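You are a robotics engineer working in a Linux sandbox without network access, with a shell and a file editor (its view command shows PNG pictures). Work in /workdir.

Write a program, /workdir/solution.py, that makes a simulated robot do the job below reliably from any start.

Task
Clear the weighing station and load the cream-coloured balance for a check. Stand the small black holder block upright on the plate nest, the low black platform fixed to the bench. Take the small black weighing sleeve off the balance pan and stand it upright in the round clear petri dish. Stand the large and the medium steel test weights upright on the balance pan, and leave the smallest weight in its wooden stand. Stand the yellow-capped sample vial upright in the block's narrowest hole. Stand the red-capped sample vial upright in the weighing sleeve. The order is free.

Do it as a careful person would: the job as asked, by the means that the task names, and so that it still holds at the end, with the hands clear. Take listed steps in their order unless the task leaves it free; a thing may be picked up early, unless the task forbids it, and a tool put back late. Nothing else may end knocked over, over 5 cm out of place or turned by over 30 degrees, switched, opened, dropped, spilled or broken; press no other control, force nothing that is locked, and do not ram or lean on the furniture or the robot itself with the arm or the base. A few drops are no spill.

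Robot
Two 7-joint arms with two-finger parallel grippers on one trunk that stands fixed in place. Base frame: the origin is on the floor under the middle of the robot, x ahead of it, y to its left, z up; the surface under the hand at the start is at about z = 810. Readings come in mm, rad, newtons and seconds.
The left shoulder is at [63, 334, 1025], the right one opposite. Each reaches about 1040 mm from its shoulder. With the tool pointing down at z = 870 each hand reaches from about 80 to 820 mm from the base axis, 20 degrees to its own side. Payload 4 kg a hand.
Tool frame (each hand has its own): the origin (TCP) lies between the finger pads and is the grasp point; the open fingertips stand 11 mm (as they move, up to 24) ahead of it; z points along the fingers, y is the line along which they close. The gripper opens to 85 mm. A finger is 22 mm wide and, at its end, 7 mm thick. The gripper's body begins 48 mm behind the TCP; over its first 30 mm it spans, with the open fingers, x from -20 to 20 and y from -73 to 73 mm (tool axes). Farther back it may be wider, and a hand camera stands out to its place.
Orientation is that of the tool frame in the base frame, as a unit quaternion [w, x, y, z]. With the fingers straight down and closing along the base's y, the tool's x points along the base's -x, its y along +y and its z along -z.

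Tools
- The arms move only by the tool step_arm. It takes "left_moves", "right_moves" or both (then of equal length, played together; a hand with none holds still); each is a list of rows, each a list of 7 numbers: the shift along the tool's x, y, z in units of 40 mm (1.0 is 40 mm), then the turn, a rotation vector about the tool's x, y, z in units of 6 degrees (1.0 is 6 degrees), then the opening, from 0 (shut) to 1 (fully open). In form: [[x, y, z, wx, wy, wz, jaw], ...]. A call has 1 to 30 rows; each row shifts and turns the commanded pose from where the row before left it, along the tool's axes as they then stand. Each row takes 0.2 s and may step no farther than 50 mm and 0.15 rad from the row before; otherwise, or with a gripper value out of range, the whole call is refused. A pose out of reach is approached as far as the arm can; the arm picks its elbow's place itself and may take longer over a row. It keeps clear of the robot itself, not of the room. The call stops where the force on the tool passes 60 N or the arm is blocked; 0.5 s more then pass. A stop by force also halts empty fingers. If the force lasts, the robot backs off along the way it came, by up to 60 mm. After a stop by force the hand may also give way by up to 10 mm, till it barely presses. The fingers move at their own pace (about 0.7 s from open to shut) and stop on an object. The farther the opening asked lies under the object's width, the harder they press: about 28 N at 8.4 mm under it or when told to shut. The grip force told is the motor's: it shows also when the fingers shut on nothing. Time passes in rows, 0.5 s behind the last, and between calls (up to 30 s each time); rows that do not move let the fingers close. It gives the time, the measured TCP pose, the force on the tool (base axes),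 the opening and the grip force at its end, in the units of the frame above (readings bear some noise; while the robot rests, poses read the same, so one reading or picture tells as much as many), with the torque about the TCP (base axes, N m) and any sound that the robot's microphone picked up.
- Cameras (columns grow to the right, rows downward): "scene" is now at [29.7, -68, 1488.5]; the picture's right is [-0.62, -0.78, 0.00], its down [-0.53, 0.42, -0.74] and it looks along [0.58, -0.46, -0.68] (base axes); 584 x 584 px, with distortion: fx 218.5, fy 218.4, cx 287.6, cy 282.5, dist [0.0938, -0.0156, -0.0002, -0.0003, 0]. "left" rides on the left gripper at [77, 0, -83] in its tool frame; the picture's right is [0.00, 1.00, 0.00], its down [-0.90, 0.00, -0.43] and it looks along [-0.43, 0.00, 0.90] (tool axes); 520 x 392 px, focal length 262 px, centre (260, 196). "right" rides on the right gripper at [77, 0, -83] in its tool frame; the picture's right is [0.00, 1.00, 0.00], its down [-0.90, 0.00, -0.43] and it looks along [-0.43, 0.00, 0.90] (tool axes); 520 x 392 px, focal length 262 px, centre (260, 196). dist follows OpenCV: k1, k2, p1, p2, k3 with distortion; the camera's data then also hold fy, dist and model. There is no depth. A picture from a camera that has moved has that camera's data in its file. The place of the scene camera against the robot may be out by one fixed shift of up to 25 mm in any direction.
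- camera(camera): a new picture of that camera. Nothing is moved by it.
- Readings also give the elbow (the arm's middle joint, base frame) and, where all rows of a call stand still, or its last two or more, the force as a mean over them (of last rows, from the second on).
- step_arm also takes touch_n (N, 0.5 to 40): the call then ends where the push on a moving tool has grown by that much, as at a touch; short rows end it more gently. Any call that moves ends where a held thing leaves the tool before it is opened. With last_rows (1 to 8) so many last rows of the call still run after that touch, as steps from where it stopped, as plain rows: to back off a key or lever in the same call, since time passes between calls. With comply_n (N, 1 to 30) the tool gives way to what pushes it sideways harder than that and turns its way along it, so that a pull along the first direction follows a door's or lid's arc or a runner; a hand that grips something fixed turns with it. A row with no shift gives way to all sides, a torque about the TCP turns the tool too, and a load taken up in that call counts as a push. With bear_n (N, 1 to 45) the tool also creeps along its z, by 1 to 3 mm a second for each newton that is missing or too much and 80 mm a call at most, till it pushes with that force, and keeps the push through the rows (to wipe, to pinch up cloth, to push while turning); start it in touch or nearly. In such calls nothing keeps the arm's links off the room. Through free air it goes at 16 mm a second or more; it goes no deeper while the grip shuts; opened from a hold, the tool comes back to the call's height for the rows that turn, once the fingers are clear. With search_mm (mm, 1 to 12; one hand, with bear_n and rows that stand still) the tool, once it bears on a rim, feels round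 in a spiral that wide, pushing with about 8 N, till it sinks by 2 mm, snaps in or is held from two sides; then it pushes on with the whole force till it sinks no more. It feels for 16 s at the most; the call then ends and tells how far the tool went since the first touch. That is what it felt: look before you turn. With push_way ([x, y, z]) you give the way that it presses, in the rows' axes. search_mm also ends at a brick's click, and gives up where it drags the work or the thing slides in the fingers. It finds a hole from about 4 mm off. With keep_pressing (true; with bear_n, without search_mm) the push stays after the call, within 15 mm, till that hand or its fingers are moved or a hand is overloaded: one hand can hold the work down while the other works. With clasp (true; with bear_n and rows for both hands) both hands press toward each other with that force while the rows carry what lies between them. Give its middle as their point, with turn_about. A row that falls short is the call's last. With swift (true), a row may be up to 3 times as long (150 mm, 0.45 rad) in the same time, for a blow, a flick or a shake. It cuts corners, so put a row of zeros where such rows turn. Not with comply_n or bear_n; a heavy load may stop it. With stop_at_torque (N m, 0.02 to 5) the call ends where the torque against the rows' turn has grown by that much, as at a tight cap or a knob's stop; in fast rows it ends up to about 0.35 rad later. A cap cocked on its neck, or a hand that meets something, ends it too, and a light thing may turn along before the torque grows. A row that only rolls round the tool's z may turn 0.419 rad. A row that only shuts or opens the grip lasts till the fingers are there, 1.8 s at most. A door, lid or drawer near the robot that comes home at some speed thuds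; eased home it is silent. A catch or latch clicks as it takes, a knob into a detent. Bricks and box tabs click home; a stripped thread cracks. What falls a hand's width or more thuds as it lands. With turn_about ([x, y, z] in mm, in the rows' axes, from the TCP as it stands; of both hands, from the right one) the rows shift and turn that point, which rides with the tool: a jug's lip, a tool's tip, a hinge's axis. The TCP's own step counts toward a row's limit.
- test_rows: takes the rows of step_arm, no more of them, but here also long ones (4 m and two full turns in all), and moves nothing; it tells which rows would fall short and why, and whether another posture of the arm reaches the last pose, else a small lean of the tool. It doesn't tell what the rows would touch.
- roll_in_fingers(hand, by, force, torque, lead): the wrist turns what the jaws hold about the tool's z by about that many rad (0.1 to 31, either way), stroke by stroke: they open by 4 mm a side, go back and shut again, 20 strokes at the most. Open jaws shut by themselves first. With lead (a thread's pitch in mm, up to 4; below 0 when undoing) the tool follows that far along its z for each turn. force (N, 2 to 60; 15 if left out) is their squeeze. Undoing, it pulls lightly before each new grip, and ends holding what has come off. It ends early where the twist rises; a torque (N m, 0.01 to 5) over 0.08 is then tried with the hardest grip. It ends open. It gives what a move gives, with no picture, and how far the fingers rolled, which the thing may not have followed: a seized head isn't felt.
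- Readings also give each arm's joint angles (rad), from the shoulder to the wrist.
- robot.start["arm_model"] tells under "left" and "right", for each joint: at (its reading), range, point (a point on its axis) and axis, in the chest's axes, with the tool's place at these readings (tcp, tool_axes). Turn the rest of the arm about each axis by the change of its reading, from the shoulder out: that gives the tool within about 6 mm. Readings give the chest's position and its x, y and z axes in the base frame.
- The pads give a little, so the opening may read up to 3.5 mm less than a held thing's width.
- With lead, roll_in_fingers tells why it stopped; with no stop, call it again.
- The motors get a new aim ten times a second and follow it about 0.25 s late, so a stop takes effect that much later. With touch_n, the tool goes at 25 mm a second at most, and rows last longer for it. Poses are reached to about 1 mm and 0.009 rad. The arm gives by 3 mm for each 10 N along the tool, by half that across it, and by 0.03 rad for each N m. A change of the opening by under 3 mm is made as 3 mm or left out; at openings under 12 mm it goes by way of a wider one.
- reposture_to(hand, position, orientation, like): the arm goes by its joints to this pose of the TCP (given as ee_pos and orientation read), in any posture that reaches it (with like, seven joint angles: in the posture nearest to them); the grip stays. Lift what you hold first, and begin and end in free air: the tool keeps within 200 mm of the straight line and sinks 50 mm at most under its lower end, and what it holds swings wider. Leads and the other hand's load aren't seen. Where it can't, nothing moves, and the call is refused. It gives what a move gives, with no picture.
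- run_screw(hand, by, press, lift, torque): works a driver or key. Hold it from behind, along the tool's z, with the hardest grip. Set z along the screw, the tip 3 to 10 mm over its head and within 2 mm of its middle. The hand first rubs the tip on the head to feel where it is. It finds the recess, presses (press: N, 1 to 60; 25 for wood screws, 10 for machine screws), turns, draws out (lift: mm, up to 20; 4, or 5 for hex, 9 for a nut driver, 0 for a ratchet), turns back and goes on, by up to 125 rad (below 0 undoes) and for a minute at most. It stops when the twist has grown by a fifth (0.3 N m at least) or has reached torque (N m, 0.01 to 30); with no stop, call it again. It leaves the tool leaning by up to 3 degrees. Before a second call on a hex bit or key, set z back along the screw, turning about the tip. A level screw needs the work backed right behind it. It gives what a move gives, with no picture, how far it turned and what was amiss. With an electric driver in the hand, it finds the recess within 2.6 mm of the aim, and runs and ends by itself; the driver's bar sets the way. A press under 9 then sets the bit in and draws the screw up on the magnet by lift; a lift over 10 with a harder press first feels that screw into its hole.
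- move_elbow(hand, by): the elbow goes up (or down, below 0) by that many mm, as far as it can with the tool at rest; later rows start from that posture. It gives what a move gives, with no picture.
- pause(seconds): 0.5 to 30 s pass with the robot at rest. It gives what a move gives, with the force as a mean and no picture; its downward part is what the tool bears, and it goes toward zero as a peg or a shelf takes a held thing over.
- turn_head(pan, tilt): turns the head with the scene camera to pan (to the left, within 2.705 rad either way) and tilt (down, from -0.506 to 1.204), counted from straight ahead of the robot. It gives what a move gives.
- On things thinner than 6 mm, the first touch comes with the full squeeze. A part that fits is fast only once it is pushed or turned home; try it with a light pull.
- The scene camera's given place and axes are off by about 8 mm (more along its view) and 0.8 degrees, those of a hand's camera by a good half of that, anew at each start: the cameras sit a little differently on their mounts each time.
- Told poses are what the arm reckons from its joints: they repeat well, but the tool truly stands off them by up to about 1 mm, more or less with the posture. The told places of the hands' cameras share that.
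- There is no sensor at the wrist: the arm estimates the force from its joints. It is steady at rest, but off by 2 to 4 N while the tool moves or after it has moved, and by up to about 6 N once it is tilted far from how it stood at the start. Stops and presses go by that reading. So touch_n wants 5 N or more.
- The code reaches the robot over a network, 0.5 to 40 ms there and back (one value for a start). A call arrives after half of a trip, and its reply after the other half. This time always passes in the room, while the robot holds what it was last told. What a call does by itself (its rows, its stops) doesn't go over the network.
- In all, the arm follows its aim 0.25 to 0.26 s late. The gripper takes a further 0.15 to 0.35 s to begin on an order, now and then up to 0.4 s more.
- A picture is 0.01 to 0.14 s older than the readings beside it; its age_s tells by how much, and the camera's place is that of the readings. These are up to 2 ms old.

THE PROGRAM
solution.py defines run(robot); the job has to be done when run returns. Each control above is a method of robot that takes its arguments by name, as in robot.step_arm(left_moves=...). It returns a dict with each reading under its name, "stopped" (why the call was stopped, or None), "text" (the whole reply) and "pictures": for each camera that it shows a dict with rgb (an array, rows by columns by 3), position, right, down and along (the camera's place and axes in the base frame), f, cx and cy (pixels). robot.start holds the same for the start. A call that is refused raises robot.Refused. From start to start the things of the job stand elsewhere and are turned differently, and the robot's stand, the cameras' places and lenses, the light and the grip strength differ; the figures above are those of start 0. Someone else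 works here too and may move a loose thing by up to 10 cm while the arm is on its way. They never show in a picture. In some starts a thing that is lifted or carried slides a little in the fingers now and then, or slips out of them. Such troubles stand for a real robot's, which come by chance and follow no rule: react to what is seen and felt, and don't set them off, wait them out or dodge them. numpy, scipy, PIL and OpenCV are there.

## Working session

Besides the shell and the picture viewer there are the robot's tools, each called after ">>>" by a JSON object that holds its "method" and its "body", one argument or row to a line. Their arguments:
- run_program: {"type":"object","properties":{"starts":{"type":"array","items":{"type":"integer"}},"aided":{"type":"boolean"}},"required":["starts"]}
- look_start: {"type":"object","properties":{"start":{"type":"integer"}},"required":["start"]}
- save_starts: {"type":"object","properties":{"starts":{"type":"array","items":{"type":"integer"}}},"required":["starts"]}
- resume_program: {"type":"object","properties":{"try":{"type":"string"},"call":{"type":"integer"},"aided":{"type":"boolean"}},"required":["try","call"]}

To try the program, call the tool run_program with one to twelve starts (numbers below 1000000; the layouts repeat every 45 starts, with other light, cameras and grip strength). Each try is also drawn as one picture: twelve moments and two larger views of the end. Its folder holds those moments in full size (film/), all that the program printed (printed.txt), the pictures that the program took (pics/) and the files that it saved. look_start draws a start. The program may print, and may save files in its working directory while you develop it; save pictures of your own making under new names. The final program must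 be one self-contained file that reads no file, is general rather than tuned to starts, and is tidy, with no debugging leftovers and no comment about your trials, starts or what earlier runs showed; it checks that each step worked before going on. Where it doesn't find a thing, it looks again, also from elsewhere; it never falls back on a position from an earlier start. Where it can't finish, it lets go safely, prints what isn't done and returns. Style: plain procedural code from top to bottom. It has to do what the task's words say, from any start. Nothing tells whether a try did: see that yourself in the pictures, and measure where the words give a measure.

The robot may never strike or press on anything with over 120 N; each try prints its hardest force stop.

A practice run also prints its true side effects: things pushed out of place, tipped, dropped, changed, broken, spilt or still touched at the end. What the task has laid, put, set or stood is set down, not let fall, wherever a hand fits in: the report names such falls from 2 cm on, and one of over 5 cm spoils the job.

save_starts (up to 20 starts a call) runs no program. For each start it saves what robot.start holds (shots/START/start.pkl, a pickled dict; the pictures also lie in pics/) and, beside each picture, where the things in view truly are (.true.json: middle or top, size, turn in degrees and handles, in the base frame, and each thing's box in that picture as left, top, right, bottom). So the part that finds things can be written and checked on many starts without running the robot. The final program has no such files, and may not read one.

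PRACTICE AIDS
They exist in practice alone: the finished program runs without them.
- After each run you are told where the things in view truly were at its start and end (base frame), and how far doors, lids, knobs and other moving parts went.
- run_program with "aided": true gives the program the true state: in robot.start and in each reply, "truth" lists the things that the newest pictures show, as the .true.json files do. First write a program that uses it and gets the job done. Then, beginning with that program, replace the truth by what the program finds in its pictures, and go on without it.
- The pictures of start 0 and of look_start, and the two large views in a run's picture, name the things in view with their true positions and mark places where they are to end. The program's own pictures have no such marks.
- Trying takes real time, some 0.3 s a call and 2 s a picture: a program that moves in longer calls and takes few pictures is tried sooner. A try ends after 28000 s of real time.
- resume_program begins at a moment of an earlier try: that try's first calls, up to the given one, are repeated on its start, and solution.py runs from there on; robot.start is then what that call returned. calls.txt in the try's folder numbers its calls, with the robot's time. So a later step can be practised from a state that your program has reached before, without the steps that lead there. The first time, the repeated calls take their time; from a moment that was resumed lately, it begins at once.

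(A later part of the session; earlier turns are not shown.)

```bash
cd /workdir; cat src/10_head.py src/20_room.py src/30_plan.py
```

```text
"""Clear the weighing station and load the balance.

Lengths are in mm and angles in degrees. A pose is (x, y, z, heading, tilt) of the TCP in the base
frame: the hand camera stands toward `heading`, and the fingers lean by `tilt` toward that side.
The bench frame has its origin under the middle of the plate nest and x along the nest's long side.
A loose thing is known by the point `at` on the surface under its middle, by its `turn` and by
whether it is `lying`; the top of a lying thing points toward `turn`.
"""
import cv2
import numpy as np
from scipy.optimize import least_squares
from scipy.spatial.transform import Rotation

SIDE = {"left": 1, "right": -1}
UPPER_ARM, FOREARM, HAND_LENGTH = 420.8, 314.4, 309.5
OPEN = 85.2
HIGH = 1200.0

BENCH_Z, DISH_Z, NEST_Z, BALANCE_Z, PAN_Z = 810.0, 814.0, 839.0, 856.0, 868.0
PAN = np.array([295.5, 463.0])
NARROW_HOLE = np.array([-12.4, 13.3])

# The station's equipment in the bench frame: x from, x to, y from, y to, bottom, top.
FIXTURES = np.array([
    [-160, 700, -700, 582, 0, BENCH_Z],  # bench
    [-57, -19, 436, 470, 0, 821],  # shaker: four feet, rail, body, rack, vials
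    [111, 149, 436, 470, 0, 821],
    [-57, -19, 525, 562, 0, 821],
    [111, 149, 525, 562, 0, 821],
    [-39, 131, 451, 461, 0, 821],
    [-39, 131, 459, 542, 0, 905],
    [-27, 101, 449, 537, 898, 930],
    [-21, 95, 455, 531, 898, 951],
    [195, 226, 392, 534, 0, 860],  # balance: front bar, base, pan, tower, display, lugs
    [224, 366, 395, 531, 0, BALANCE_Z],
    [255.5, 335.5, 431, 495, 0, PAN_Z],
    [362, 530, 392, 535, 0, 1040],
    [385, 530, 388, 538, 0, 1105],
    [378, 402, 372, 555, 0, 872],
    [-64, 64, -43, 43, 0, NEST_Z],  # nest and its corner tabs
    [-70, -55, -47, -33, 0, 845],
    [-70, -55, 33, 47, 0, 845],
    [55, 70, -47, -33, 0, 845],
    [55, 70, 33, 47, 0, 845],
    [-27, 7, 81, 153, 0, 935],  # clamp, its jaws and vial, and the vial's cap on the bench
    [-20, 0, 96, 138, 0, 960],
    [-18, -2, 109, 125, 0, 986],
    [-69, -54, 270, 285, 0, 820],
    [425, 540, -75, 25, 0, 1090],  # plate hotel
    [225, 700, 660, 810, 0, 970],  # barrier posts and belt
    [-620, -268, -132, 68, 0, 900],  # control box
    [-51, 80, -288, -199, 0, 826],  # well plate and tube rack
    [-213, -85, -278, -188, 0, 862],
], float)

# The clamp's hoses, the shaker's lead and the balance's cord: a radius and points along them.
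CABLES = [
    (10, [(-17, 155, 853), (-17, 185, 853), (0, 212, 846), (45, 240, 833), (90, 270, 820), (108, 283, 813)]),
    (7, [(108, 283, 815), (102, 340, 820), (112, 370, 830), (148, 430, 874), (152, 464, 880), (133, 467, 878)]),
    (10, [(445, 369, 815), (505, 380, 1075)]),
]

# Radius and height of each loose thing, its width in the fingers, and how far over its foot they
# end: as a rule, and where room is short.
SHAPES = {
    "dish": dict(radius=44.0, height=14.0),
    "block": dict(radius=33.0, height=53.0, width=51.0, grips=(25.0, 36.0)),
    "red vial": dict(radius=7.5, height=46.0, width=15.0, grips=(26.0, 17.0)),
    "yellow vial": dict(radius=7.5, height=46.0, width=15.0, grips=(31.0, 17.0)),
    "large weight": dict(radius=11.0, height=39.0, width=22.0, grips=(8.0, 15.0)),
    "medium weight": dict(radius=9.0, height=30.0, width=18.0, grips=(6.0, 12.0)),
    "sleeve": dict(radius=12.5, height=22.0, width=19.5, grips=(7.0, 12.0)),
}
BLOCK_HALF = np.array([23.0, 25.5])

# What each thing is to stand in, how far its floor lies over its foot, and how deep it is.
HOLDERS = {"sleeve": ("dish", 4.0, 0.0), "red vial": ("sleeve", 3.0, 19.0), "yellow vial": ("block", 25.0, 28.0)}

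state = {}


def wrap(angle, period=360.0):
    return (angle + period / 2) % period - period / 2


def unit(vectors):
    return vectors / np.maximum(np.linalg.norm(vectors, axis=-1, keepdims=True), 1e-9)


def apart(first, second):
    """Level distance between points."""
    return np.linalg.norm(np.asarray(first)[..., :2] - np.asarray(second)[..., :2], axis=-1)


def turned(points, angle):
    """Points (x, y, ...) turned about the vertical."""
    points = np.array(points, float)
    c, s = np.cos(np.radians(angle)), np.sin(np.radians(angle))
    points[..., :2] = points[..., :2] @ np.array([[c, s], [-s, c]])
    return points


def from_bench(points):
    points = turned(points, state["bench"][2])
    points[..., :2] += state["bench"][:2]
    return points


def to_bench(points):
    points = np.array(points, float)
    points[..., :2] -= state["bench"][:2]
    return turned(points, -state["bench"][2])


# ---------------------------------------------------------------- the arm and the room around it

def axes_of(heading, tilt):
    h, t = np.broadcast_arrays(np.radians(heading), np.radians(tilt))
    x = np.stack([np.cos(t) * np.cos(h), np.cos(t) * np.sin(h), np.sin(t)], -1)
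    z = np.stack([np.sin(t) * np.cos(h), np.sin(t) * np.sin(h), -np.cos(t)], -1)
    return np.stack([x, np.cross(z, x), z], -1)


def shoulder(hand):
    return np.array([60.0, 330.0 * SIDE[hand], 1025.0])


def bearing(hand, points):
    offset = np.asarray(points)[..., :2] - shoulder(hand)[:2]
    return np.degrees(np.arctan2(offset[..., 1], offset[..., 0]))


def unwound(hand, poses):
    """The same poses with the heading that the wrist reaches without passing its stop."""
    poses = np.array(poses, float)
    poses[..., 3] = bearing(hand, poses) + wrap(poses[..., 3] - bearing(hand, poses))
    return poses


def angle_about(axis, start, end):
    return np.arctan2((np.cross(start, end) * axis).sum(-1), (start * end).sum(-1))


def posture(hand, poses):
    """Elbow, wrist and joint angles of the arm that holds these poses with its elbow up."""
    axes = axes_of(poses[..., 3], poses[..., 4])
    tool = axes[..., 2]
    wrist = poses[..., :3] - HAND_LENGTH * tool
    line = wrist - shoulder(hand)
    span = np.clip(np.linalg.norm(line, axis=-1, keepdims=True), 120, UPPER_ARM + FOREARM - 0.1)
    line = unit(line)
    up = unit([0, 0, 1] - line * line[..., 2:])
    along = (UPPER_ARM ** 2 - FOREARM ** 2 + span ** 2) / (2 * span)
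    upper = along * line + np.sqrt(UPPER_ARM ** 2 - along ** 2) * up
    elbow = shoulder(hand) + upper
    fore, hinge = unit(wrist - elbow), np.cross(up, line)
    bend = unit(np.cross(fore, tool))
    side = SIDE[hand]
    joints = np.stack([-side * np.radians(bearing(hand, wrist)),
                       angle_about(hinge, np.array([0, 0, 1.0]), unit(upper)),
                       np.zeros(line.shape[:-1]),
                       angle_about(hinge, unit(upper), fore),
                       side * angle_about(fore, hinge, bend),
                       angle_about(bend, fore, tool),
                       side * angle_about(tool, bend, -axes[..., 1])], -1)
    return elbow, wrist, joints


def strain(hand, poses):
    """0 for an easy posture, 1 at the end of what the arm can do."""
    elbow, wrist, joints = posture(hand, poses)
    span, line = np.linalg.norm(wrist - shoulder(hand), axis=-1), unit(wrist - shoulder(hand))
    hand_angle, forearm_angle = (np.arccos(np.clip((unit(part) * line).sum(-1), -1, 1)) for part in (poses[..., :3] - wrist, wrist - elbow))
    least_bend = hand_angle - forearm_angle  # wherever the elbow swings; at 0 the wrist may flip over
    roll, bend, spin = np.abs(np.moveaxis(joints[..., 4:], -1, 0))
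    spin = np.where(roll < 2, spin, np.radians(abs(poses[..., 3] - bearing(hand, poses))) + 1.5)
    return np.max([0 * span, (span - 640) / 94.5, (380 - span) / 95, (260 - apart(poses, shoulder(hand))) / 90,
                   (0.3 - joints[..., 1]) / 0.25,
                   (0.5 - least_bend) / 0.55, (bend - 1.7) / 0.25, (roll - 1.2) / 2.1, (spin - 1.6) / 1.1,
                   abs(poses[..., 3] - bearing(hand, poses)) / 40 - 3,
                   (-SIDE[hand] * bearing(hand, wrist) - 55) / 30,
                   (SIDE[hand] * bearing(hand, wrist) - 100) / 30], axis=0)


def fingertip(gap):
    return np.sqrt(57.4 ** 2 - (gap / 2 - 5.6) ** 2) - 32.9


def hand_balls(gap):
    """Balls (x, y, z, radius) in the tool frame that cover the hand."""
    y, tip = gap / 2, fingertip(gap)
    pivot = np.array([0, y + 25.5, tip - 51, 8])
    knuckle = np.array([0, 55 + gap / 12, -63 - gap / 3.6, 9])
    quarter = np.array([[7.5, y + 3.3, tip - 3.5, 3.5], [7, y + 4, tip - 13, 4.2], [6, y + 5.5, tip - 26, 5.5],
                        [6, y + 9, tip - 40, 8], [12, y / 2 + 9, tip / 2 - 62, 9], [0, 20, -76, 22],
                        pivot, knuckle, (pivot + knuckle) / 2])
    half = np.vstack([quarter, quarter[:5] * [-1, 1, 1, 1], [[62, 22, -158, 28], [-36, 10, -103, 22]]])
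    middle = [[83, 0, -97, 26], [50, 0, -100, 24], [0, 0, -103, 42], [0, 0, -140, 40], [0, 0, -180, 40],
              [0, 0, -220, 44], [0, 0, -262, 50], [0, 0, -HAND_LENGTH, 58]]
    return np.vstack([half, half * [1, -1, 1, 1], middle])


def corners_of(name, thing):
    """Points around both ends of a loose thing."""
    radius, height = SHAPES[name]["radius"], SHAPES[name]["height"]
    points = np.array([turned([radius, 0, z], angle) for z in (0, height) for angle in range(0, 360, 45)])
    if name == "block":
        points[:, :2] = np.clip(1.1 * points[:, :2], -BLOCK_HALF, BLOCK_HALF)
    if thing["lying"]:
        points = points[:, ::-1] + [-height / 2, 0, radius]
    return thing["at"] + turned(points, thing["turn"])


def fixed_solids():
    """Rows of (x, y, half x, half y, bottom, top, ring, rounding) in the bench frame."""
    rows = [[(x0 + x1) / 2, (y0 + y1) / 2, (x1 - x0) / 2, (y1 - y0) / 2, bottom, top, 0, 0]
            for x0, x1, y0, y1, bottom, top in FIXTURES]
    for radius, points in CABLES:
        for start, end in zip(points, points[1:]):
            for x, y, z in np.linspace(start, end, 2 + int(apart(start, end) / 11))[1:]:
                rows.append([x, y, 0, 0, z - 45, z + radius, 0, radius])
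    return np.array(rows)


FIXED_SOLIDS = fixed_solids()


def loose_solids(skip=None):
    rows = []
    for name, thing in state["things"].items():
        if name != skip:
            radius, height = SHAPES[name]["radius"], SHAPES[name]["height"]
            if thing["lying"]:
                radius, height = np.hypot(radius, height / 2), 2 * radius
            ring, rounding = (radius - 1, 1.0) if name == "dish" else (0.0, radius)
            rows.append([*to_bench(thing["at"])[:2], 0, 0, 0, thing["at"][2] + height, ring, rounding])
    return np.reshape(rows, (-1, 8))


def distance_to(solids, points, far=100.0):
    """How far the points are from the nearest solid, up to `far`."""
    points = to_bench(points).astype(np.float32)
    least = np.full(points.shape[:-1], far, np.float32)
    x, y, z = (points[..., i].copy() for i in range(3))
    low, high = points.reshape(-1, 3).min(0) - far, points.reshape(-1, 3).max(0) + far
    half = solids[:, 2:4] + solids[:, 6:].sum(1, keepdims=True)
    near = (solids[:, :2] + half > low[:2]).all(1) & (solids[:, :2] - half < high[:2]).all(1) & (solids[:, 5] > low[2])
    for cx, cy, hx, hy, bottom, top, ring, rounding in solids[near].tolist():
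        aside = np.sqrt(np.maximum(abs(x - cx) - hx, 0) ** 2 + np.maximum(abs(y - cy) - hy, 0) ** 2)
        aside = np.maximum(abs(aside - ring) - rounding, 0)
        least = np.minimum(least, np.sqrt(aside ** 2 + np.maximum(np.maximum(z - top, bottom - z), 0) ** 2))
    return least


def clearance(hand, poses, gap, skip=None, load=None):
    """Least free distance around the hand, the arm and the `load`, a set of points in the tool frame."""
    solids, balls = np.vstack([FIXED_SOLIDS, loose_solids(skip)]), hand_balls(gap)
    if load is not None:
        balls = np.vstack([balls, np.column_stack([load, np.zeros(len(load))])])
    centres = poses[:, None, :3] + balls[:, :3] @ axes_of(poses[:, 3], poses[:, 4]).swapaxes(1, 2)
    column = np.where(centres[..., 2] < 1150, apart(centres, shoulder(hand)) - 70, np.inf)
    least = (np.minimum(distance_to(solids, centres), column) - balls[:, 3]).min(1)
    elbow, wrist, _ = posture(hand, poses)
    forearm = elbow[:, None] + np.linspace(0, 0.85, 6)[:, None] * (wrist - elbow)[:, None]
    return np.minimum(least, distance_to(solids, forearm).min(1) - 65)


def surface_under(points):
    """The points moved onto the surface below them; their z is nan where no loose thing can rest."""
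    points = np.column_stack([points[:, :2], np.full(len(points), BENCH_Z)])
    x, y = to_bench(points).T[:2]
    for x0, x1, y0, y1, bottom, top in FIXTURES:
        points[(x > x0 + 2) & (x < x1 - 2) & (y > y0 + 2) & (y < y1 - 2) & (points[:, 2] < top) & (bottom == 0), 2] = top
    points[~np.isin(points[:, 2], [BENCH_Z, NEST_Z, BALANCE_Z, PAN_Z]), 2] = np.nan
    if "dish" in state["things"]:
        points[apart(points, state["things"]["dish"]["at"]) < 38, 2] = DISH_Z
    return points


def shifted(pose, up=0.0, back=0.0):
    pose = np.array(pose, float)
    pose[..., 2] += up
    pose[..., 0] -= back * np.cos(np.radians(pose[..., 3]))
    pose[..., 1] -= back * np.sin(np.radians(pose[..., 3]))
    return pose


# ---------------------------------------------------------------- choosing grips and paths

TILTS = (-30, -22, -10, 0, 10, 22, 30, 38, 46, 54, 62, 68, 74)
FINGER_LENGTH, FINGER_HALF, CORNER = 24.0, 11.0, 4.5


def poses_holding(hand, point, headings, tilt, hold):
    """Poses that bring `hold`, a point in the tool frame, to the given point; without headings, from all sides."""
    headings = bearing(hand, point) + np.arange(-150, 151, 10.0) if headings is None else np.asarray(headings, float)
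    at = point - axes_of(headings, tilt) @ hold
    return unwound(hand, np.concatenate([at, np.stack([headings, np.full_like(headings, tilt)], -1)], -1))


def standing_grips(name, thing, cramped):
    """Ways to hold a standing thing; where room is short, also off its middle or at another height."""
    usual, other = SHAPES[name]["grips"]
    headings = thing["turn"] + np.arange(0, 360, 90.0) if name == "block" else None
    grips = []
    for tilt in TILTS:
        s, c = np.sin(np.radians(tilt)), np.cos(np.radians(tilt))
        middle = FINGER_LENGTH / 2 * s
        by_corner = np.sign(tilt) * (FINGER_LENGTH * abs(s) + FINGER_HALF * c - CORNER)
        variants = [(middle, usual, 0.0)]
        for height, extra in ((usual, 0.0), ((usual + other) / 2, 0.3), (other, 0.5)) if cramped else ():
            if name == "block":
                variants += [(middle + aside, height, extra + abs(aside) / 15) for aside in (-12, 0, 12) if aside or extra]
                continue
            variants += [(middle, height, extra)] if extra else []
            if tilt and height + 2 * FINGER_HALF * abs(s) - CORNER * abs(s) / c < 0.66 * SHAPES[name]["height"]:
                variants += [(by_corner, height, extra + 1.6), ((middle + by_corner) / 2, height, extra + 0.6)]
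        for ahead, height, extra in variants:
            hold = axes_of(0, tilt).T @ [ahead, 0, -height - FINGER_LENGTH * c - FINGER_HALF * abs(s)]
            cost = min(((tilt - 34) / 35) ** 2 if "vial" in name else ((tilt - 25) / 45) ** 2, 2) + extra
            grips.append(dict(headings=headings, tilt=tilt, hold=hold, place_tilt=tilt, place_hold=hold,
                              lying=False, cost=cost, final="vial" not in name or not extra))
    return grips


def lying_grips(name, thing):
    """Ways to hold a lying thing: from its top's side to stand it up, else to lay it where there is room."""
    radius, height = SHAPES[name]["radius"], SHAPES[name]["height"]
    grips = []
    for way in (1, -1):
        for lean in (-46, -30, -15, 0, 14, 22, 30, 38, 46, 54, 62, 70):
            tilt, upright = -way * lean, lean >= 22
            axes = axes_of(0, tilt)
            along = FINGER_HALF * axes[0, 0] - 0.28 * height if upright else 0
            tool = np.array([way * along, 0, 2.5 + FINGER_HALF * abs(axes[2, 0])]) - FINGER_LENGTH * axes[:, 2]
            hold, foot = -axes.T @ tool, axes.T @ ([-way * height / 2, 0, radius] - tool)
            grips.append(dict(headings=np.array([thing["turn"] + 90 - 90 * way]), tilt=tilt, hold=hold,
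                              place_tilt=tilt + 90 * way * upright, place_hold=foot if upright else hold,
                              lying=not upright, cost=0 if upright else 5, final=False))
    return grips


def best_poses(hand, name, groups, gap):
    """From each group of poses around the thing, the one with most ease and room, and its cost."""
    poses = np.vstack(groups)
    hard = np.maximum(strain(hand, poses), strain(hand, shifted(poses, up=30)))
    costs, within = np.where(hard < 1, 2.5 * hard ** 3 + 30 * np.maximum(hard - 0.9, 0), np.inf), np.flatnonzero(hard < 1)
    for up, weight in ((0, 0), (6, 4), (35, 2)):
        if len(within):
            room = clearance(hand, shifted(poses[within], up), gap, name)
            costs[within] += weight * (np.clip(1 - room / 8, 0, 1) + np.clip(1 - room / 16, 0, 1) ** 2)
            costs[within] += np.where(room < -1, np.inf, 3 * np.maximum(1.5 - room, 0))
            within = within[room >= -1]
    costs += 0.1 * ((poses[:, 3] - bearing(hand, poses)) / 60) ** 2
    for failed in state["failed"]:
        if failed["hand"] == hand:
            costs += 2 * ((apart(poses, failed["pose"]) < 40) & (abs(poses[:, 3:] - failed["pose"][3:]).max(1) < 15))
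    best, first = [], 0
    for group in groups:
        i = first + costs[first:first + len(group)].argmin()
        best.append((poses[i], costs[i]))
        first += len(group)
    return best


def picks(name, thing, cramped=False):
    """The grips that can be had on a thing, the cheapest first."""
    grips = lying_grips(name, thing) if thing["lying"] else standing_grips(name, thing, cramped)
    gap, found = SHAPES[name]["width"] + (9 if cramped else 14), []
    for hand in SIDE:
        groups = [poses_holding(hand, thing["at"], grip["headings"], grip["tilt"], grip["hold"]) for grip in grips]
        for grip, (pose, cost) in zip(grips, best_poses(hand, name, groups, gap)):
            if np.isfinite(cost):
                found.append(dict(grip, hand=hand, pick=pose, gap=gap, cost=grip["cost"] + cost))
    return sorted(found, key=lambda grip: grip["cost"])


def best_place(name, grips, targets):
    """The cheapest plan that sets the thing down on one of the targets with one of the grips."""
    best = dict(cost=np.inf)
    for hand in SIDE:
        own = [grip for grip in grips if grip["hand"] == hand]
        for target in targets if own else []:
            groups = [poses_holding(hand, target, None, grip["place_tilt"], grip["place_hold"]) for grip in own]
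            for grip, (pose, cost) in zip(own, best_poses(hand, name, groups, own[0]["gap"])):
                if grip["cost"] + cost < best["cost"]:
                    best = dict(grip, cost=grip["cost"] + cost, place=pose, target=target)
    return best


def seat(name):
    """Where the thing's foot belongs in its holder, as the holder stands now."""
    holder, floor, _ = HOLDERS[name]
    stand = state["things"][holder]
    return stand["at"] + turned(np.r_[NARROW_HOLE * (holder == "block"), floor], stand["turn"])


def in_place(name):
    things = state["things"]
    if name not in things or things[name]["lying"]:
        return False
    at = things[name]["at"]
    if name in HOLDERS:
        return in_place(HOLDERS[name][0]) and apart(at, seat(name)) < (31 if name == "sleeve" else 5) and abs(at[2] - seat(name)[2]) < 5
    if name == "block":
        return at[2] == NEST_Z and (abs(to_bench(at)[:2]) < [30, 14]).all()
    return name == "dish" or at[2] == PAN_Z and (abs(to_bench(at)[:2] - PAN) < [30, 22]).all()


def targets(name):
    """Free places where the thing is to end."""
    if name in HOLDERS and not in_place(HOLDERS[name][0]):
        return [from_bench([0, 0, NEST_Z + 25])]
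    if "vial" in name:
        return [seat(name)]
    if name == "sleeve":
        spots = seat(name) + [[0, 0, 0]]
    elif name == "block":
        spots = from_bench([[0, 0, NEST_Z]])
    else:
        crowded = any(thing["at"][2] == PAN_Z for other, thing in state["things"].items() if other != name)
        spots = from_bench([[*(PAN + (x, y)), PAN_Z] for x in ((-19, 19) if crowded else (17,)) for y in (-10, 10)])
    return list(spots[distance_to(loose_solids(name), spots) > SHAPES[name]["radius"] + 4])


def free_spots(name, near):
    """Places on the bench where the thing can stand well clear of everything, the nearest first."""
    x, y = np.meshgrid(np.arange(-100, 400, 50.0), np.arange(-130, 550, 50.0))
    spots = surface_under(from_bench(np.column_stack([x.ravel(), y.ravel()])))
    spots = spots[(spots[:, 2] == BENCH_Z) & (apart(spots, near) > 30)]
    spots = spots[distance_to(np.vstack([FIXED_SOLIDS[1:], loose_solids(name)]), spots) > SHAPES[name]["radius"] + 45]
    return spots[apart(spots, near).argsort()]


def plan_carry(name):
    """The best way to bring a thing to its place: in one go, or first to a spot on the bench."""
    thing, goals = state["things"][name], targets(name)
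    ready = name not in HOLDERS or in_place(HOLDERS[name][0])
    for cramped in (False, True):
        grips = picks(name, thing, cramped)
        best = best_place(name, [grip for grip in grips if grip["final"] and ready], goals)
        if best["cost"] < 3.5:
            return best
    few = [grip for hand in SIDE for grip in [grip for grip in grips if grip["hand"] == hand][:8]]
    for spot in free_spots(name, thing["at"]) if few and goals else []:
        detour = 2.5 + apart(spot, thing["at"]) / 300
        if grips[0]["cost"] + detour > best["cost"]:
            break
        first = best_place(name, few, [spot])
        if first["cost"] + detour < best["cost"]:
            turn = thing["turn"] + first["place"][3] - first["pick"][3]
            second = best_place(name, picks(name, dict(at=spot, turn=turn, lying=False)), goals)
            if first["cost"] + detour + second["cost"] < best["cost"]:
                best = dict(first, cost=first["cost"] + detour + second["cost"], final=False)
    return best


def next_carry():
    """The thing to move next and its plan: first what lies or is hard to reach, then what is easiest."""
    things, choices = state["things"], []
    for name in [name for name in things if not in_place(name) and state["tries"][name] < 9]:
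        urgent = things[name]["lying"] or min(apart(things[name]["at"], shoulder(hand)) for hand in SIDE) > 990
        waits = name in HOLDERS and not in_place(HOLDERS[name][0])
        waits |= "weight" in name and "sleeve" in things and things["sleeve"]["at"][2] == PAN_Z
        if urgent or not waits:
            plan = plan_carry(name)
            if np.isfinite(plan["cost"]):
                choices.append((plan["cost"] - 20 * urgent + 2 * state["tries"][name], name, plan))
    return min(choices, key=lambda choice: choice[0])[1:] if choices else (None, None)


def between(start, end, step, turn):
    change = np.abs(end - start)
    count = int(np.ceil(max(np.linalg.norm(change[:3]) / step, (change[3] + change[4]) / turn, 1)))
    return np.linspace(start, end, count + 1)[1:]


def route(hand, start, goal, gap, load=None):
    """Corner poses of a low, free path that rises, crosses over the loose things and comes down."""
    ends = np.array([start, goal])
    hang = FINGER_LENGTH if load is None else -(axes_of(ends[:, 3], ends[:, 4]) @ load.T)[:, 2].min()
    floor = BENCH_Z + SHAPES["block"]["height"] + 14 + hang
    rng, options = np.random.default_rng(0), []
    for height in np.arange(floor, HIGH + 30, 20):
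        options.append([np.r_[end[:2], max(end[2], height), end[3:]] for end in ends])
    for i in range(600):
        first, last = (np.r_[end[:2], max(end[2], rng.uniform(floor - 25, floor + 120)), end[3:]] for end in ends)
        via = first + (last - first) * rng.uniform(0.1, 0.9) + rng.normal(0, [130, 130, 0, 25, 12 * (load is None)])
        via[2] = rng.uniform(floor, HIGH + 20)
        options.append([shifted(first, back=i % 2 * rng.uniform(-30, 50)), via, shifted(last, back=i % 2 * rng.uniform(-30, 50))])

    def length(corners):
        steps = np.diff([start, *corners, goal], axis=0) * [1, 1, 1 if load is None else 3, 1, 1]
        return np.linalg.norm(steps, axis=1).sum() + 80 * len(corners)

    at_ends, options = clearance(hand, ends, gap, load=load), sorted(options, key=length)
    for limit, margin in ((0.8, 22), (0.97, 14), (1.05, 8)):
        for corners in options:
            path = np.array([start, *corners, goal])
            poses = np.vstack([between(a, b, 15, 6) for a, b in zip(path, path[1:])])
            away = apart(poses[:, None], ends) + abs(poses[:, None, 3:] - ends[:, 3:]).sum(-1)
            if (strain(hand, poses) > np.maximum(limit, (strain(hand, ends) + 0.08 - away / 1500).max(1))).any():
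                continue
            needed = np.minimum(margin, (np.minimum(0.8 * at_ends, 8) - 0.3 + 0.12 * away).min(1))
            if (clearance(hand, poses, gap, load=load) >= needed).all():
                return [pose for pose, before in zip(path[1:], path) if np.abs(pose - before).max() > 0.01]
    return None
```

```bash
cd /workdir; cat src/40_move.py src/50_look.py src/60_see.py
```

```text
# ---------------------------------------------------------------- moving

def tool_frame(hand):
    w, x, y, z = state["reading"][hand + "_orientation"]
    return np.array(state["reading"][hand + "_ee_pos"]), Rotation.from_quat([x, y, z, w]).as_matrix()


def pose_now(hand):
    at, axes = tool_frame(hand)
    heading = np.degrees(np.arctan2(axes[0, 1], -axes[1, 1]))
    heading = state["heading"][hand] + wrap(heading - state["heading"][hand])
    return np.r_[at, heading, np.degrees(np.arctan2(axes[2, 0], -axes[2, 2]))]


def finger_gap(hand):
    return state["reading"][hand + "_finger_gap"]


def load_of(hand):
    """Points around what the hand holds, in the tool frame, or None."""
    return state["held"]["load"] if state["held"] and state["held"]["hand"] == hand else None


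def play(hand, rows, **options):
    for first in range(0, len(rows), 30):
        chunk = [[float(value) for value in (*row, state["gap"][hand] / OPEN)] for row in rows[first:first + 30]]
        state["reading"] = state["robot"].step_arm(**{hand + "_moves": chunk}, **options)
        if state["reading"]["stopped"]:
            return False
    return True


def move(hand, pose, step=36.0, rest=0, **options):
    """Go straight to the pose; True if the hand got there."""
    at, axes = tool_frame(hand)
    rows = []
    for point in between(pose_now(hand), pose, step, 7.0):
        ahead = axes_of(point[3], point[4])
        spin = np.degrees(Rotation.from_matrix(axes.T @ ahead).as_rotvec())
        rows.append(np.r_[axes.T @ (point[:3] - at) / 40, spin / 6])
        at, axes = point[:3], ahead
    went = play(hand, rows + [np.zeros(6)] * rest, **options)
    state["heading"][hand] = pose[3] if went else pose_now(hand)[3]
    return went and np.abs(pose_now(hand) - pose).max() < 7


def move_exactly(hand, pose):
    went = move(hand, pose, step=15, rest=2)
    for _ in range(3):
        if went and apart(pose_now(hand), pose) > 0.35:
            went = move(hand, pose, rest=2)
    return went


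def set_fingers(hand, gap):
    if gap != state["gap"][hand]:
        state["gap"][hand] = gap
        play(hand, [np.zeros(6)] * 4)


def still_held(hand):
    """Whether the fingers, once they have had time to shut further, are still kept apart by the load."""
    if state["reading"]["stopped"]:
        play(hand, [np.zeros(6)] * 4)
    return finger_gap(hand) > 5


def wound_up(hand):
    joints = np.array(state["reading"][hand + "_joint angles"])
    plain = posture(hand, pose_now(hand))[2]
    return abs(joints - plain)[[0, 2]].max() > 1.2 or plain[5] > 0.5 and abs(joints - plain)[[4, 6]].max() > 1.6


def straighten_arm(hand):
    """Bring an arm that stands high above the room back to its plain elbow-up posture."""
    pose = pose_now(hand)
    x, y, z, w = Rotation.from_matrix(axes_of(pose[3], pose[4])).as_quat()
    try:
        state["reading"] = state["robot"].reposture_to(hand=hand, position=pose[:3].tolist(), orientation=[w, x, y, z],
                                                       like=posture(hand, pose)[2].tolist())
    except state["robot"].Refused:
        pass


def raise_elbow(hand):
    sunk = posture(hand, pose_now(hand))[0][2] - state["reading"][hand + "_elbow"][2]
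    if sunk > 30:
        try:
            state["reading"] = state["robot"].move_elbow(hand=hand, by=float(sunk))
        except state["robot"].Refused:
            pass


def follow(hand, goal):
    corners = route(hand, pose_now(hand), goal, finger_gap(hand), load_of(hand))
    for pose in corners or []:
        if not move(hand, pose):
            return False
        raise_elbow(hand)
    return corners is not None


def high_pose(hand, direction, radius=500.0, tilt=10.0):
    return np.r_[shoulder(hand)[:2] + turned([radius, 0], direction), HIGH, direction, tilt]


def swing(hand, goal):
    """Go round the shoulder, above everything in the room."""
    start = bearing(hand, pose_now(hand))
    arc = bearing(hand, goal) - start
    for share in np.linspace(0, 1, 2 + int(abs(arc) / 50))[1:-1]:
        move(hand, high_pose(hand, start + share * arc), step=45)
    return move(hand, goal, step=45)


def rise_high(hand):
    for _ in range(4):
        pose = pose_now(hand)
        if pose[2] > HIGH - 15 or follow(hand, high_pose(hand, bearing(hand, pose))):
            return True
        move(hand, shifted(pose_now(hand), up=40), step=10)
    return False


def park(hand):
    if not state["parked"][hand] and rise_high(hand):
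        swing(hand, high_pose(hand, 75.0 * SIDE[hand]))
        if wound_up(hand):
            straighten_arm(hand)
        state["parked"][hand] = True


def travel(hand, goal):
    """Take a hand to a pose by a free path, with the other arm out of the way."""
    park("left" if hand == "right" else "right")
    if state["parked"][hand]:
        state["parked"][hand] = False
        swing(hand, high_pose(hand, bearing(hand, goal)))
    loaded = load_of(hand) is not None
    if (loaded or not wound_up(hand)) and follow(hand, goal):
        return True
    if loaded and not still_held(hand) or not rise_high(hand):
        return False
    straighten_arm(hand)
    return follow(hand, goal)


# ---------------------------------------------------------------- taking pictures

PITCH = np.radians(25.5)
MOUNT_AT = np.array([77.0, 0.0, -83.5])
MOUNT_AXES = np.array([[0, 1, 0], [-np.cos(PITCH), 0, -np.sin(PITCH)], [-np.sin(PITCH), 0, np.cos(PITCH)]]).T


def view_of(hand, picture):
    """A hand camera's picture, with the place of the resting tool when it was taken."""
    at, axes = tool_frame(hand)
    view = dict(hand=hand, rgb=np.asarray(picture["rgb"]), f=picture["f"], centre=np.array([picture["cx"], picture["cy"]]),
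                at=at, axes=axes, gap=finger_gap(hand), load=load_of(hand))
    if view["gap"] > OPEN - 0.6 and len(state["finger views"][hand]) < 20:
        state["finger views"][hand].append(view)
    return view


def look(hand):
    state["reading"] = state["robot"].pause(seconds=0.5)
    return view_of(hand, state["robot"].camera(camera=hand)["pictures"][hand])


def hidden(eyes, points):
    """Whether tall equipment stands between the eyes and the points."""
    start = to_bench(points)
    ray = to_bench(eyes) - start
    ray = np.where(abs(ray) < 1e-6, 1e-6, ray)
    blocked = np.zeros(ray.shape[:-1], bool)
    for x0, x1, y0, y1, bottom, top in FIXTURES[(FIXTURES[:, 5] > 855) & (FIXTURES[:, 2] < 600)]:
        low, high = ([x0 + 2, y0 + 2, bottom] - start) / ray, ([x1 - 2, y1 - 2, top - 3] - start) / ray
        blocked |= np.maximum(np.minimum(low, high).max(-1), 0) < np.minimum(np.maximum(low, high).min(-1), 1)
    return blocked


def viewpoint(point, distance, earlier=()):
    """A hand and a pose from which the camera sees the point well, and not as the `earlier` views did."""
    best = (np.inf, None, None)
    for hand in SIDE:
        swivel, tilt, far = (a.ravel() for a in np.meshgrid(np.arange(-105, 106, 15.0), np.arange(-15, 76, 7.5), [1, 1.25, 1.6]))
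        heading = bearing(hand, point) + swivel
        axes = axes_of(heading, tilt)
        eyes = point - distance * far[:, None] * (axes @ MOUNT_AXES @ unit(np.array([0, -0.1, 1])))
        poses = unwound(hand, np.column_stack([eyes - axes @ MOUNT_AT, heading, tilt]))
        hard = strain(hand, poses)
        cost = (hard / 0.7) ** 2 + ((tilt - 22) / 35) ** 2 + (swivel / 100) ** 2 + 2 * (far - 1)
        cost += 0.8 * state["parked"][hand] + 100 * (hard > 0.85) + 100 * (poses[:, 2] < 905)
        cost += 100 * (clearance(hand, poses, OPEN) < 25)
        for offset in ([0, 0, 0], [7, 7, 0], [7, -7, 0], [-7, 7, 0], [-7, -7, 0]):
            cost += 3 * hidden(eyes, point + offset)
        for view in earlier:
            cost += 3 * (np.linalg.norm(unit(eyes - point) - unit(camera_of(view)[0] - point), axis=1) < 0.35)
        if cost.min() < best[0]:
            best = (cost.min(), hand, poses[cost.argmin()])
    return best[1:] if best[0] < 100 else (None, None)


def look_at(point, distance, count=1, earlier=()):
    """Up to `count` views of a point, each from another side."""
    views = []
    for _ in range(count):
        hand, pose = viewpoint(np.asarray(point, float), distance, [*earlier, *views])
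        if hand and travel(hand, pose):
            set_fingers(hand, OPEN)
            views.append(look(hand))
    return views


# ---------------------------------------------------------------- the cameras

# The fingers' edges are rounded, which makes the camera seem to sit off its place by this much.
EDGE_OFFSET = np.array([-0.2, 0.0, 1.0, 0.28, 0.0, 0.0])


def mounted(shift):
    """Place and axes of a hand camera in the tool frame, for a small error of its mount."""
    return MOUNT_AT + MOUNT_AXES @ shift[:3], MOUNT_AXES @ Rotation.from_rotvec(np.radians(shift[3:])).as_matrix()


def camera_of(view):
    at, axes = mounted(state["mount"][view["hand"]])
    return view["at"] + view["axes"] @ at, view["axes"] @ axes


def pixels(view, eye, axes, points):
    seen = (points - eye) @ axes
    return view["centre"] + view["f"] * seen[..., :2] / np.maximum(seen[..., 2:], 1)


def sample(image, uv):
    uv = np.asarray(uv, np.float32)
    return cv2.remap(image, uv[..., 0], uv[..., 1], cv2.INTER_LINEAR)


def finger_edges():
    """Points on the edges of the open fingers, the edges' directions and the sign of their contrast."""
    y, tip, rows = OPEN / 2, 9.5, []
    edges = [((11, y + 1.3, tip - 6), (11, y + 1.3, tip - 35), 16, 1),
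             ((11, y + 6.46, tip - 8), (11, y + 6.46, tip - 35), 16, -1),
             ((11, y + 2.3, tip - 3), (11, y + 5.5, tip - 3), 5, 0),
             ((11, y + 2.3, tip - 37), (11, y + 5.5, tip - 37), 5, 1),
             ((-11, y, tip - 6), (-11, y, tip - 33), 12, -1),
             ((6, y, tip), (-6, y, tip), 6, -1)]
    for side in (-1, 1):
        for start, end, count, sign in edges:
            points = np.linspace(start, end, count) * [1, side, 1]
            rows += [[*point, *unit(points[-1] - points[0]), sign * side] for point in points]
    rows = np.array(rows)
    return rows[:, :3], rows[:, 3:6], rows[:, 6]


def calibrate(hand):
    """Find how the camera sits on its mount from the open fingers in its pictures."""
    views = state["finger views"][hand]
    grey = cv2.GaussianBlur(np.mean([view["rgb"].mean(2) for view in views], 0).astype(np.float32), (0, 0), 0.7)
    points, tangents, signs = finger_edges()

    def seen(shift, offset=0.0):
        return pixels(views[0], *mounted(shift), points + offset)

    def normals(shift):
        return unit(seen(shift, tangents) - seen(shift))[:, ::-1] * [1, -1]

    shift = np.zeros(6)
    grid = np.mgrid[-11:12, -11:12, -16:17:1.5].reshape(3, -1).T
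    uv, soft = seen(shift, -(grid @ MOUNT_AXES.T)[:, None]), cv2.GaussianBlur(np.log(grey + 10), (0, 0), 1.2)
    slope = sample(soft, uv + normals(shift)) - sample(soft, uv - normals(shift))
    shift[:3] = grid[np.tanh(slope * signs / 0.08).sum(1).argmax()]
    for reach in (3, 2, 1.5):
        offsets, normal = np.arange(-reach, reach + 0.01, 0.1), normals(shift)
        uv = seen(shift)[:, None] + normal[:, None] * offsets[:, None]
        rise = sample(grey, uv + 0.7 * normal[:, None]) - sample(grey, uv - 0.7 * normal[:, None])
        rise = cv2.GaussianBlur(np.where(signs[:, None] == 0, abs(rise), rise * signs[:, None]), (0, 0), 3, sigmaY=0.01)
        peak = rise.argmax(1)
        found = uv[np.arange(len(uv)), peak]
        weight = np.clip(rise.max(1) / 20, 0, 1) * (peak > 0) * (peak < len(offsets) - 1)
        shift = least_squares(lambda s: np.r_[weight * ((seen(s) - found) * normal).sum(1), 0.3 * s[3:]],
                              shift, loss="cauchy", f_scale=0.3).x
    state["mount"][hand] = shift + EDGE_OFFSET


def open_area(view):
    """1 where the picture shows the room, 0 where it shows the fingers or what they hold."""
    if "open" not in view:
        eye, axes = mounted(state["mount"][view["hand"]])
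        y, tip = view["gap"] / 2, fingertip(view["gap"])
        parts = [((-11.5, 11.5), (y - 0.5, y + 7.5), (tip - 0.5, tip - 40)),
                 ((-12, 12), (y + 5, y + 13), (tip - 20, tip - 40)),
                 ((-15, 15), (y - 2, y + 20), (tip - 38, tip - 60)),
                 ((-15, 15), (y + 10, y + 33), (tip - 46, tip - 70)),
                 ((-20, 20), (0, 40), (-42, -75))]
        bodies = [np.array(np.meshgrid(*part)).reshape(3, -1).T * [1, side, 1] for part in parts for side in (-1, 1)]
        if view["load"] is not None:
            bodies.append(view["load"] + 0.15 * (view["load"] - view["load"].mean(0)))
        area = np.ones(view["rgb"].shape[:2], np.float32)
        for body in bodies:
            cv2.fillConvexPoly(area, cv2.convexHull(np.round(pixels(view, eye, axes, body)).astype(np.int32)), 0)
        area[:2], area[-2:], area[:, :2], area[:, -2:] = 0, 0, 0, 0
        view["open"] = area
    return view["open"]


def layers_of(view):
    """Brightness, redness and yellowness, all as logarithms, so that light and colour cast matter little."""
    if "layers" not in view:
        red, green, blue = np.moveaxis(np.log(view["rgb"].astype(np.float32) + 25), 2, 0)
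        view["layers"] = np.dstack([np.log(view["rgb"].mean(2, dtype=np.float32) + 10),
                                    red - 1.3 * green + 0.3 * blue, 1.5 * green - blue - 0.5 * red])
    return view["layers"]
```

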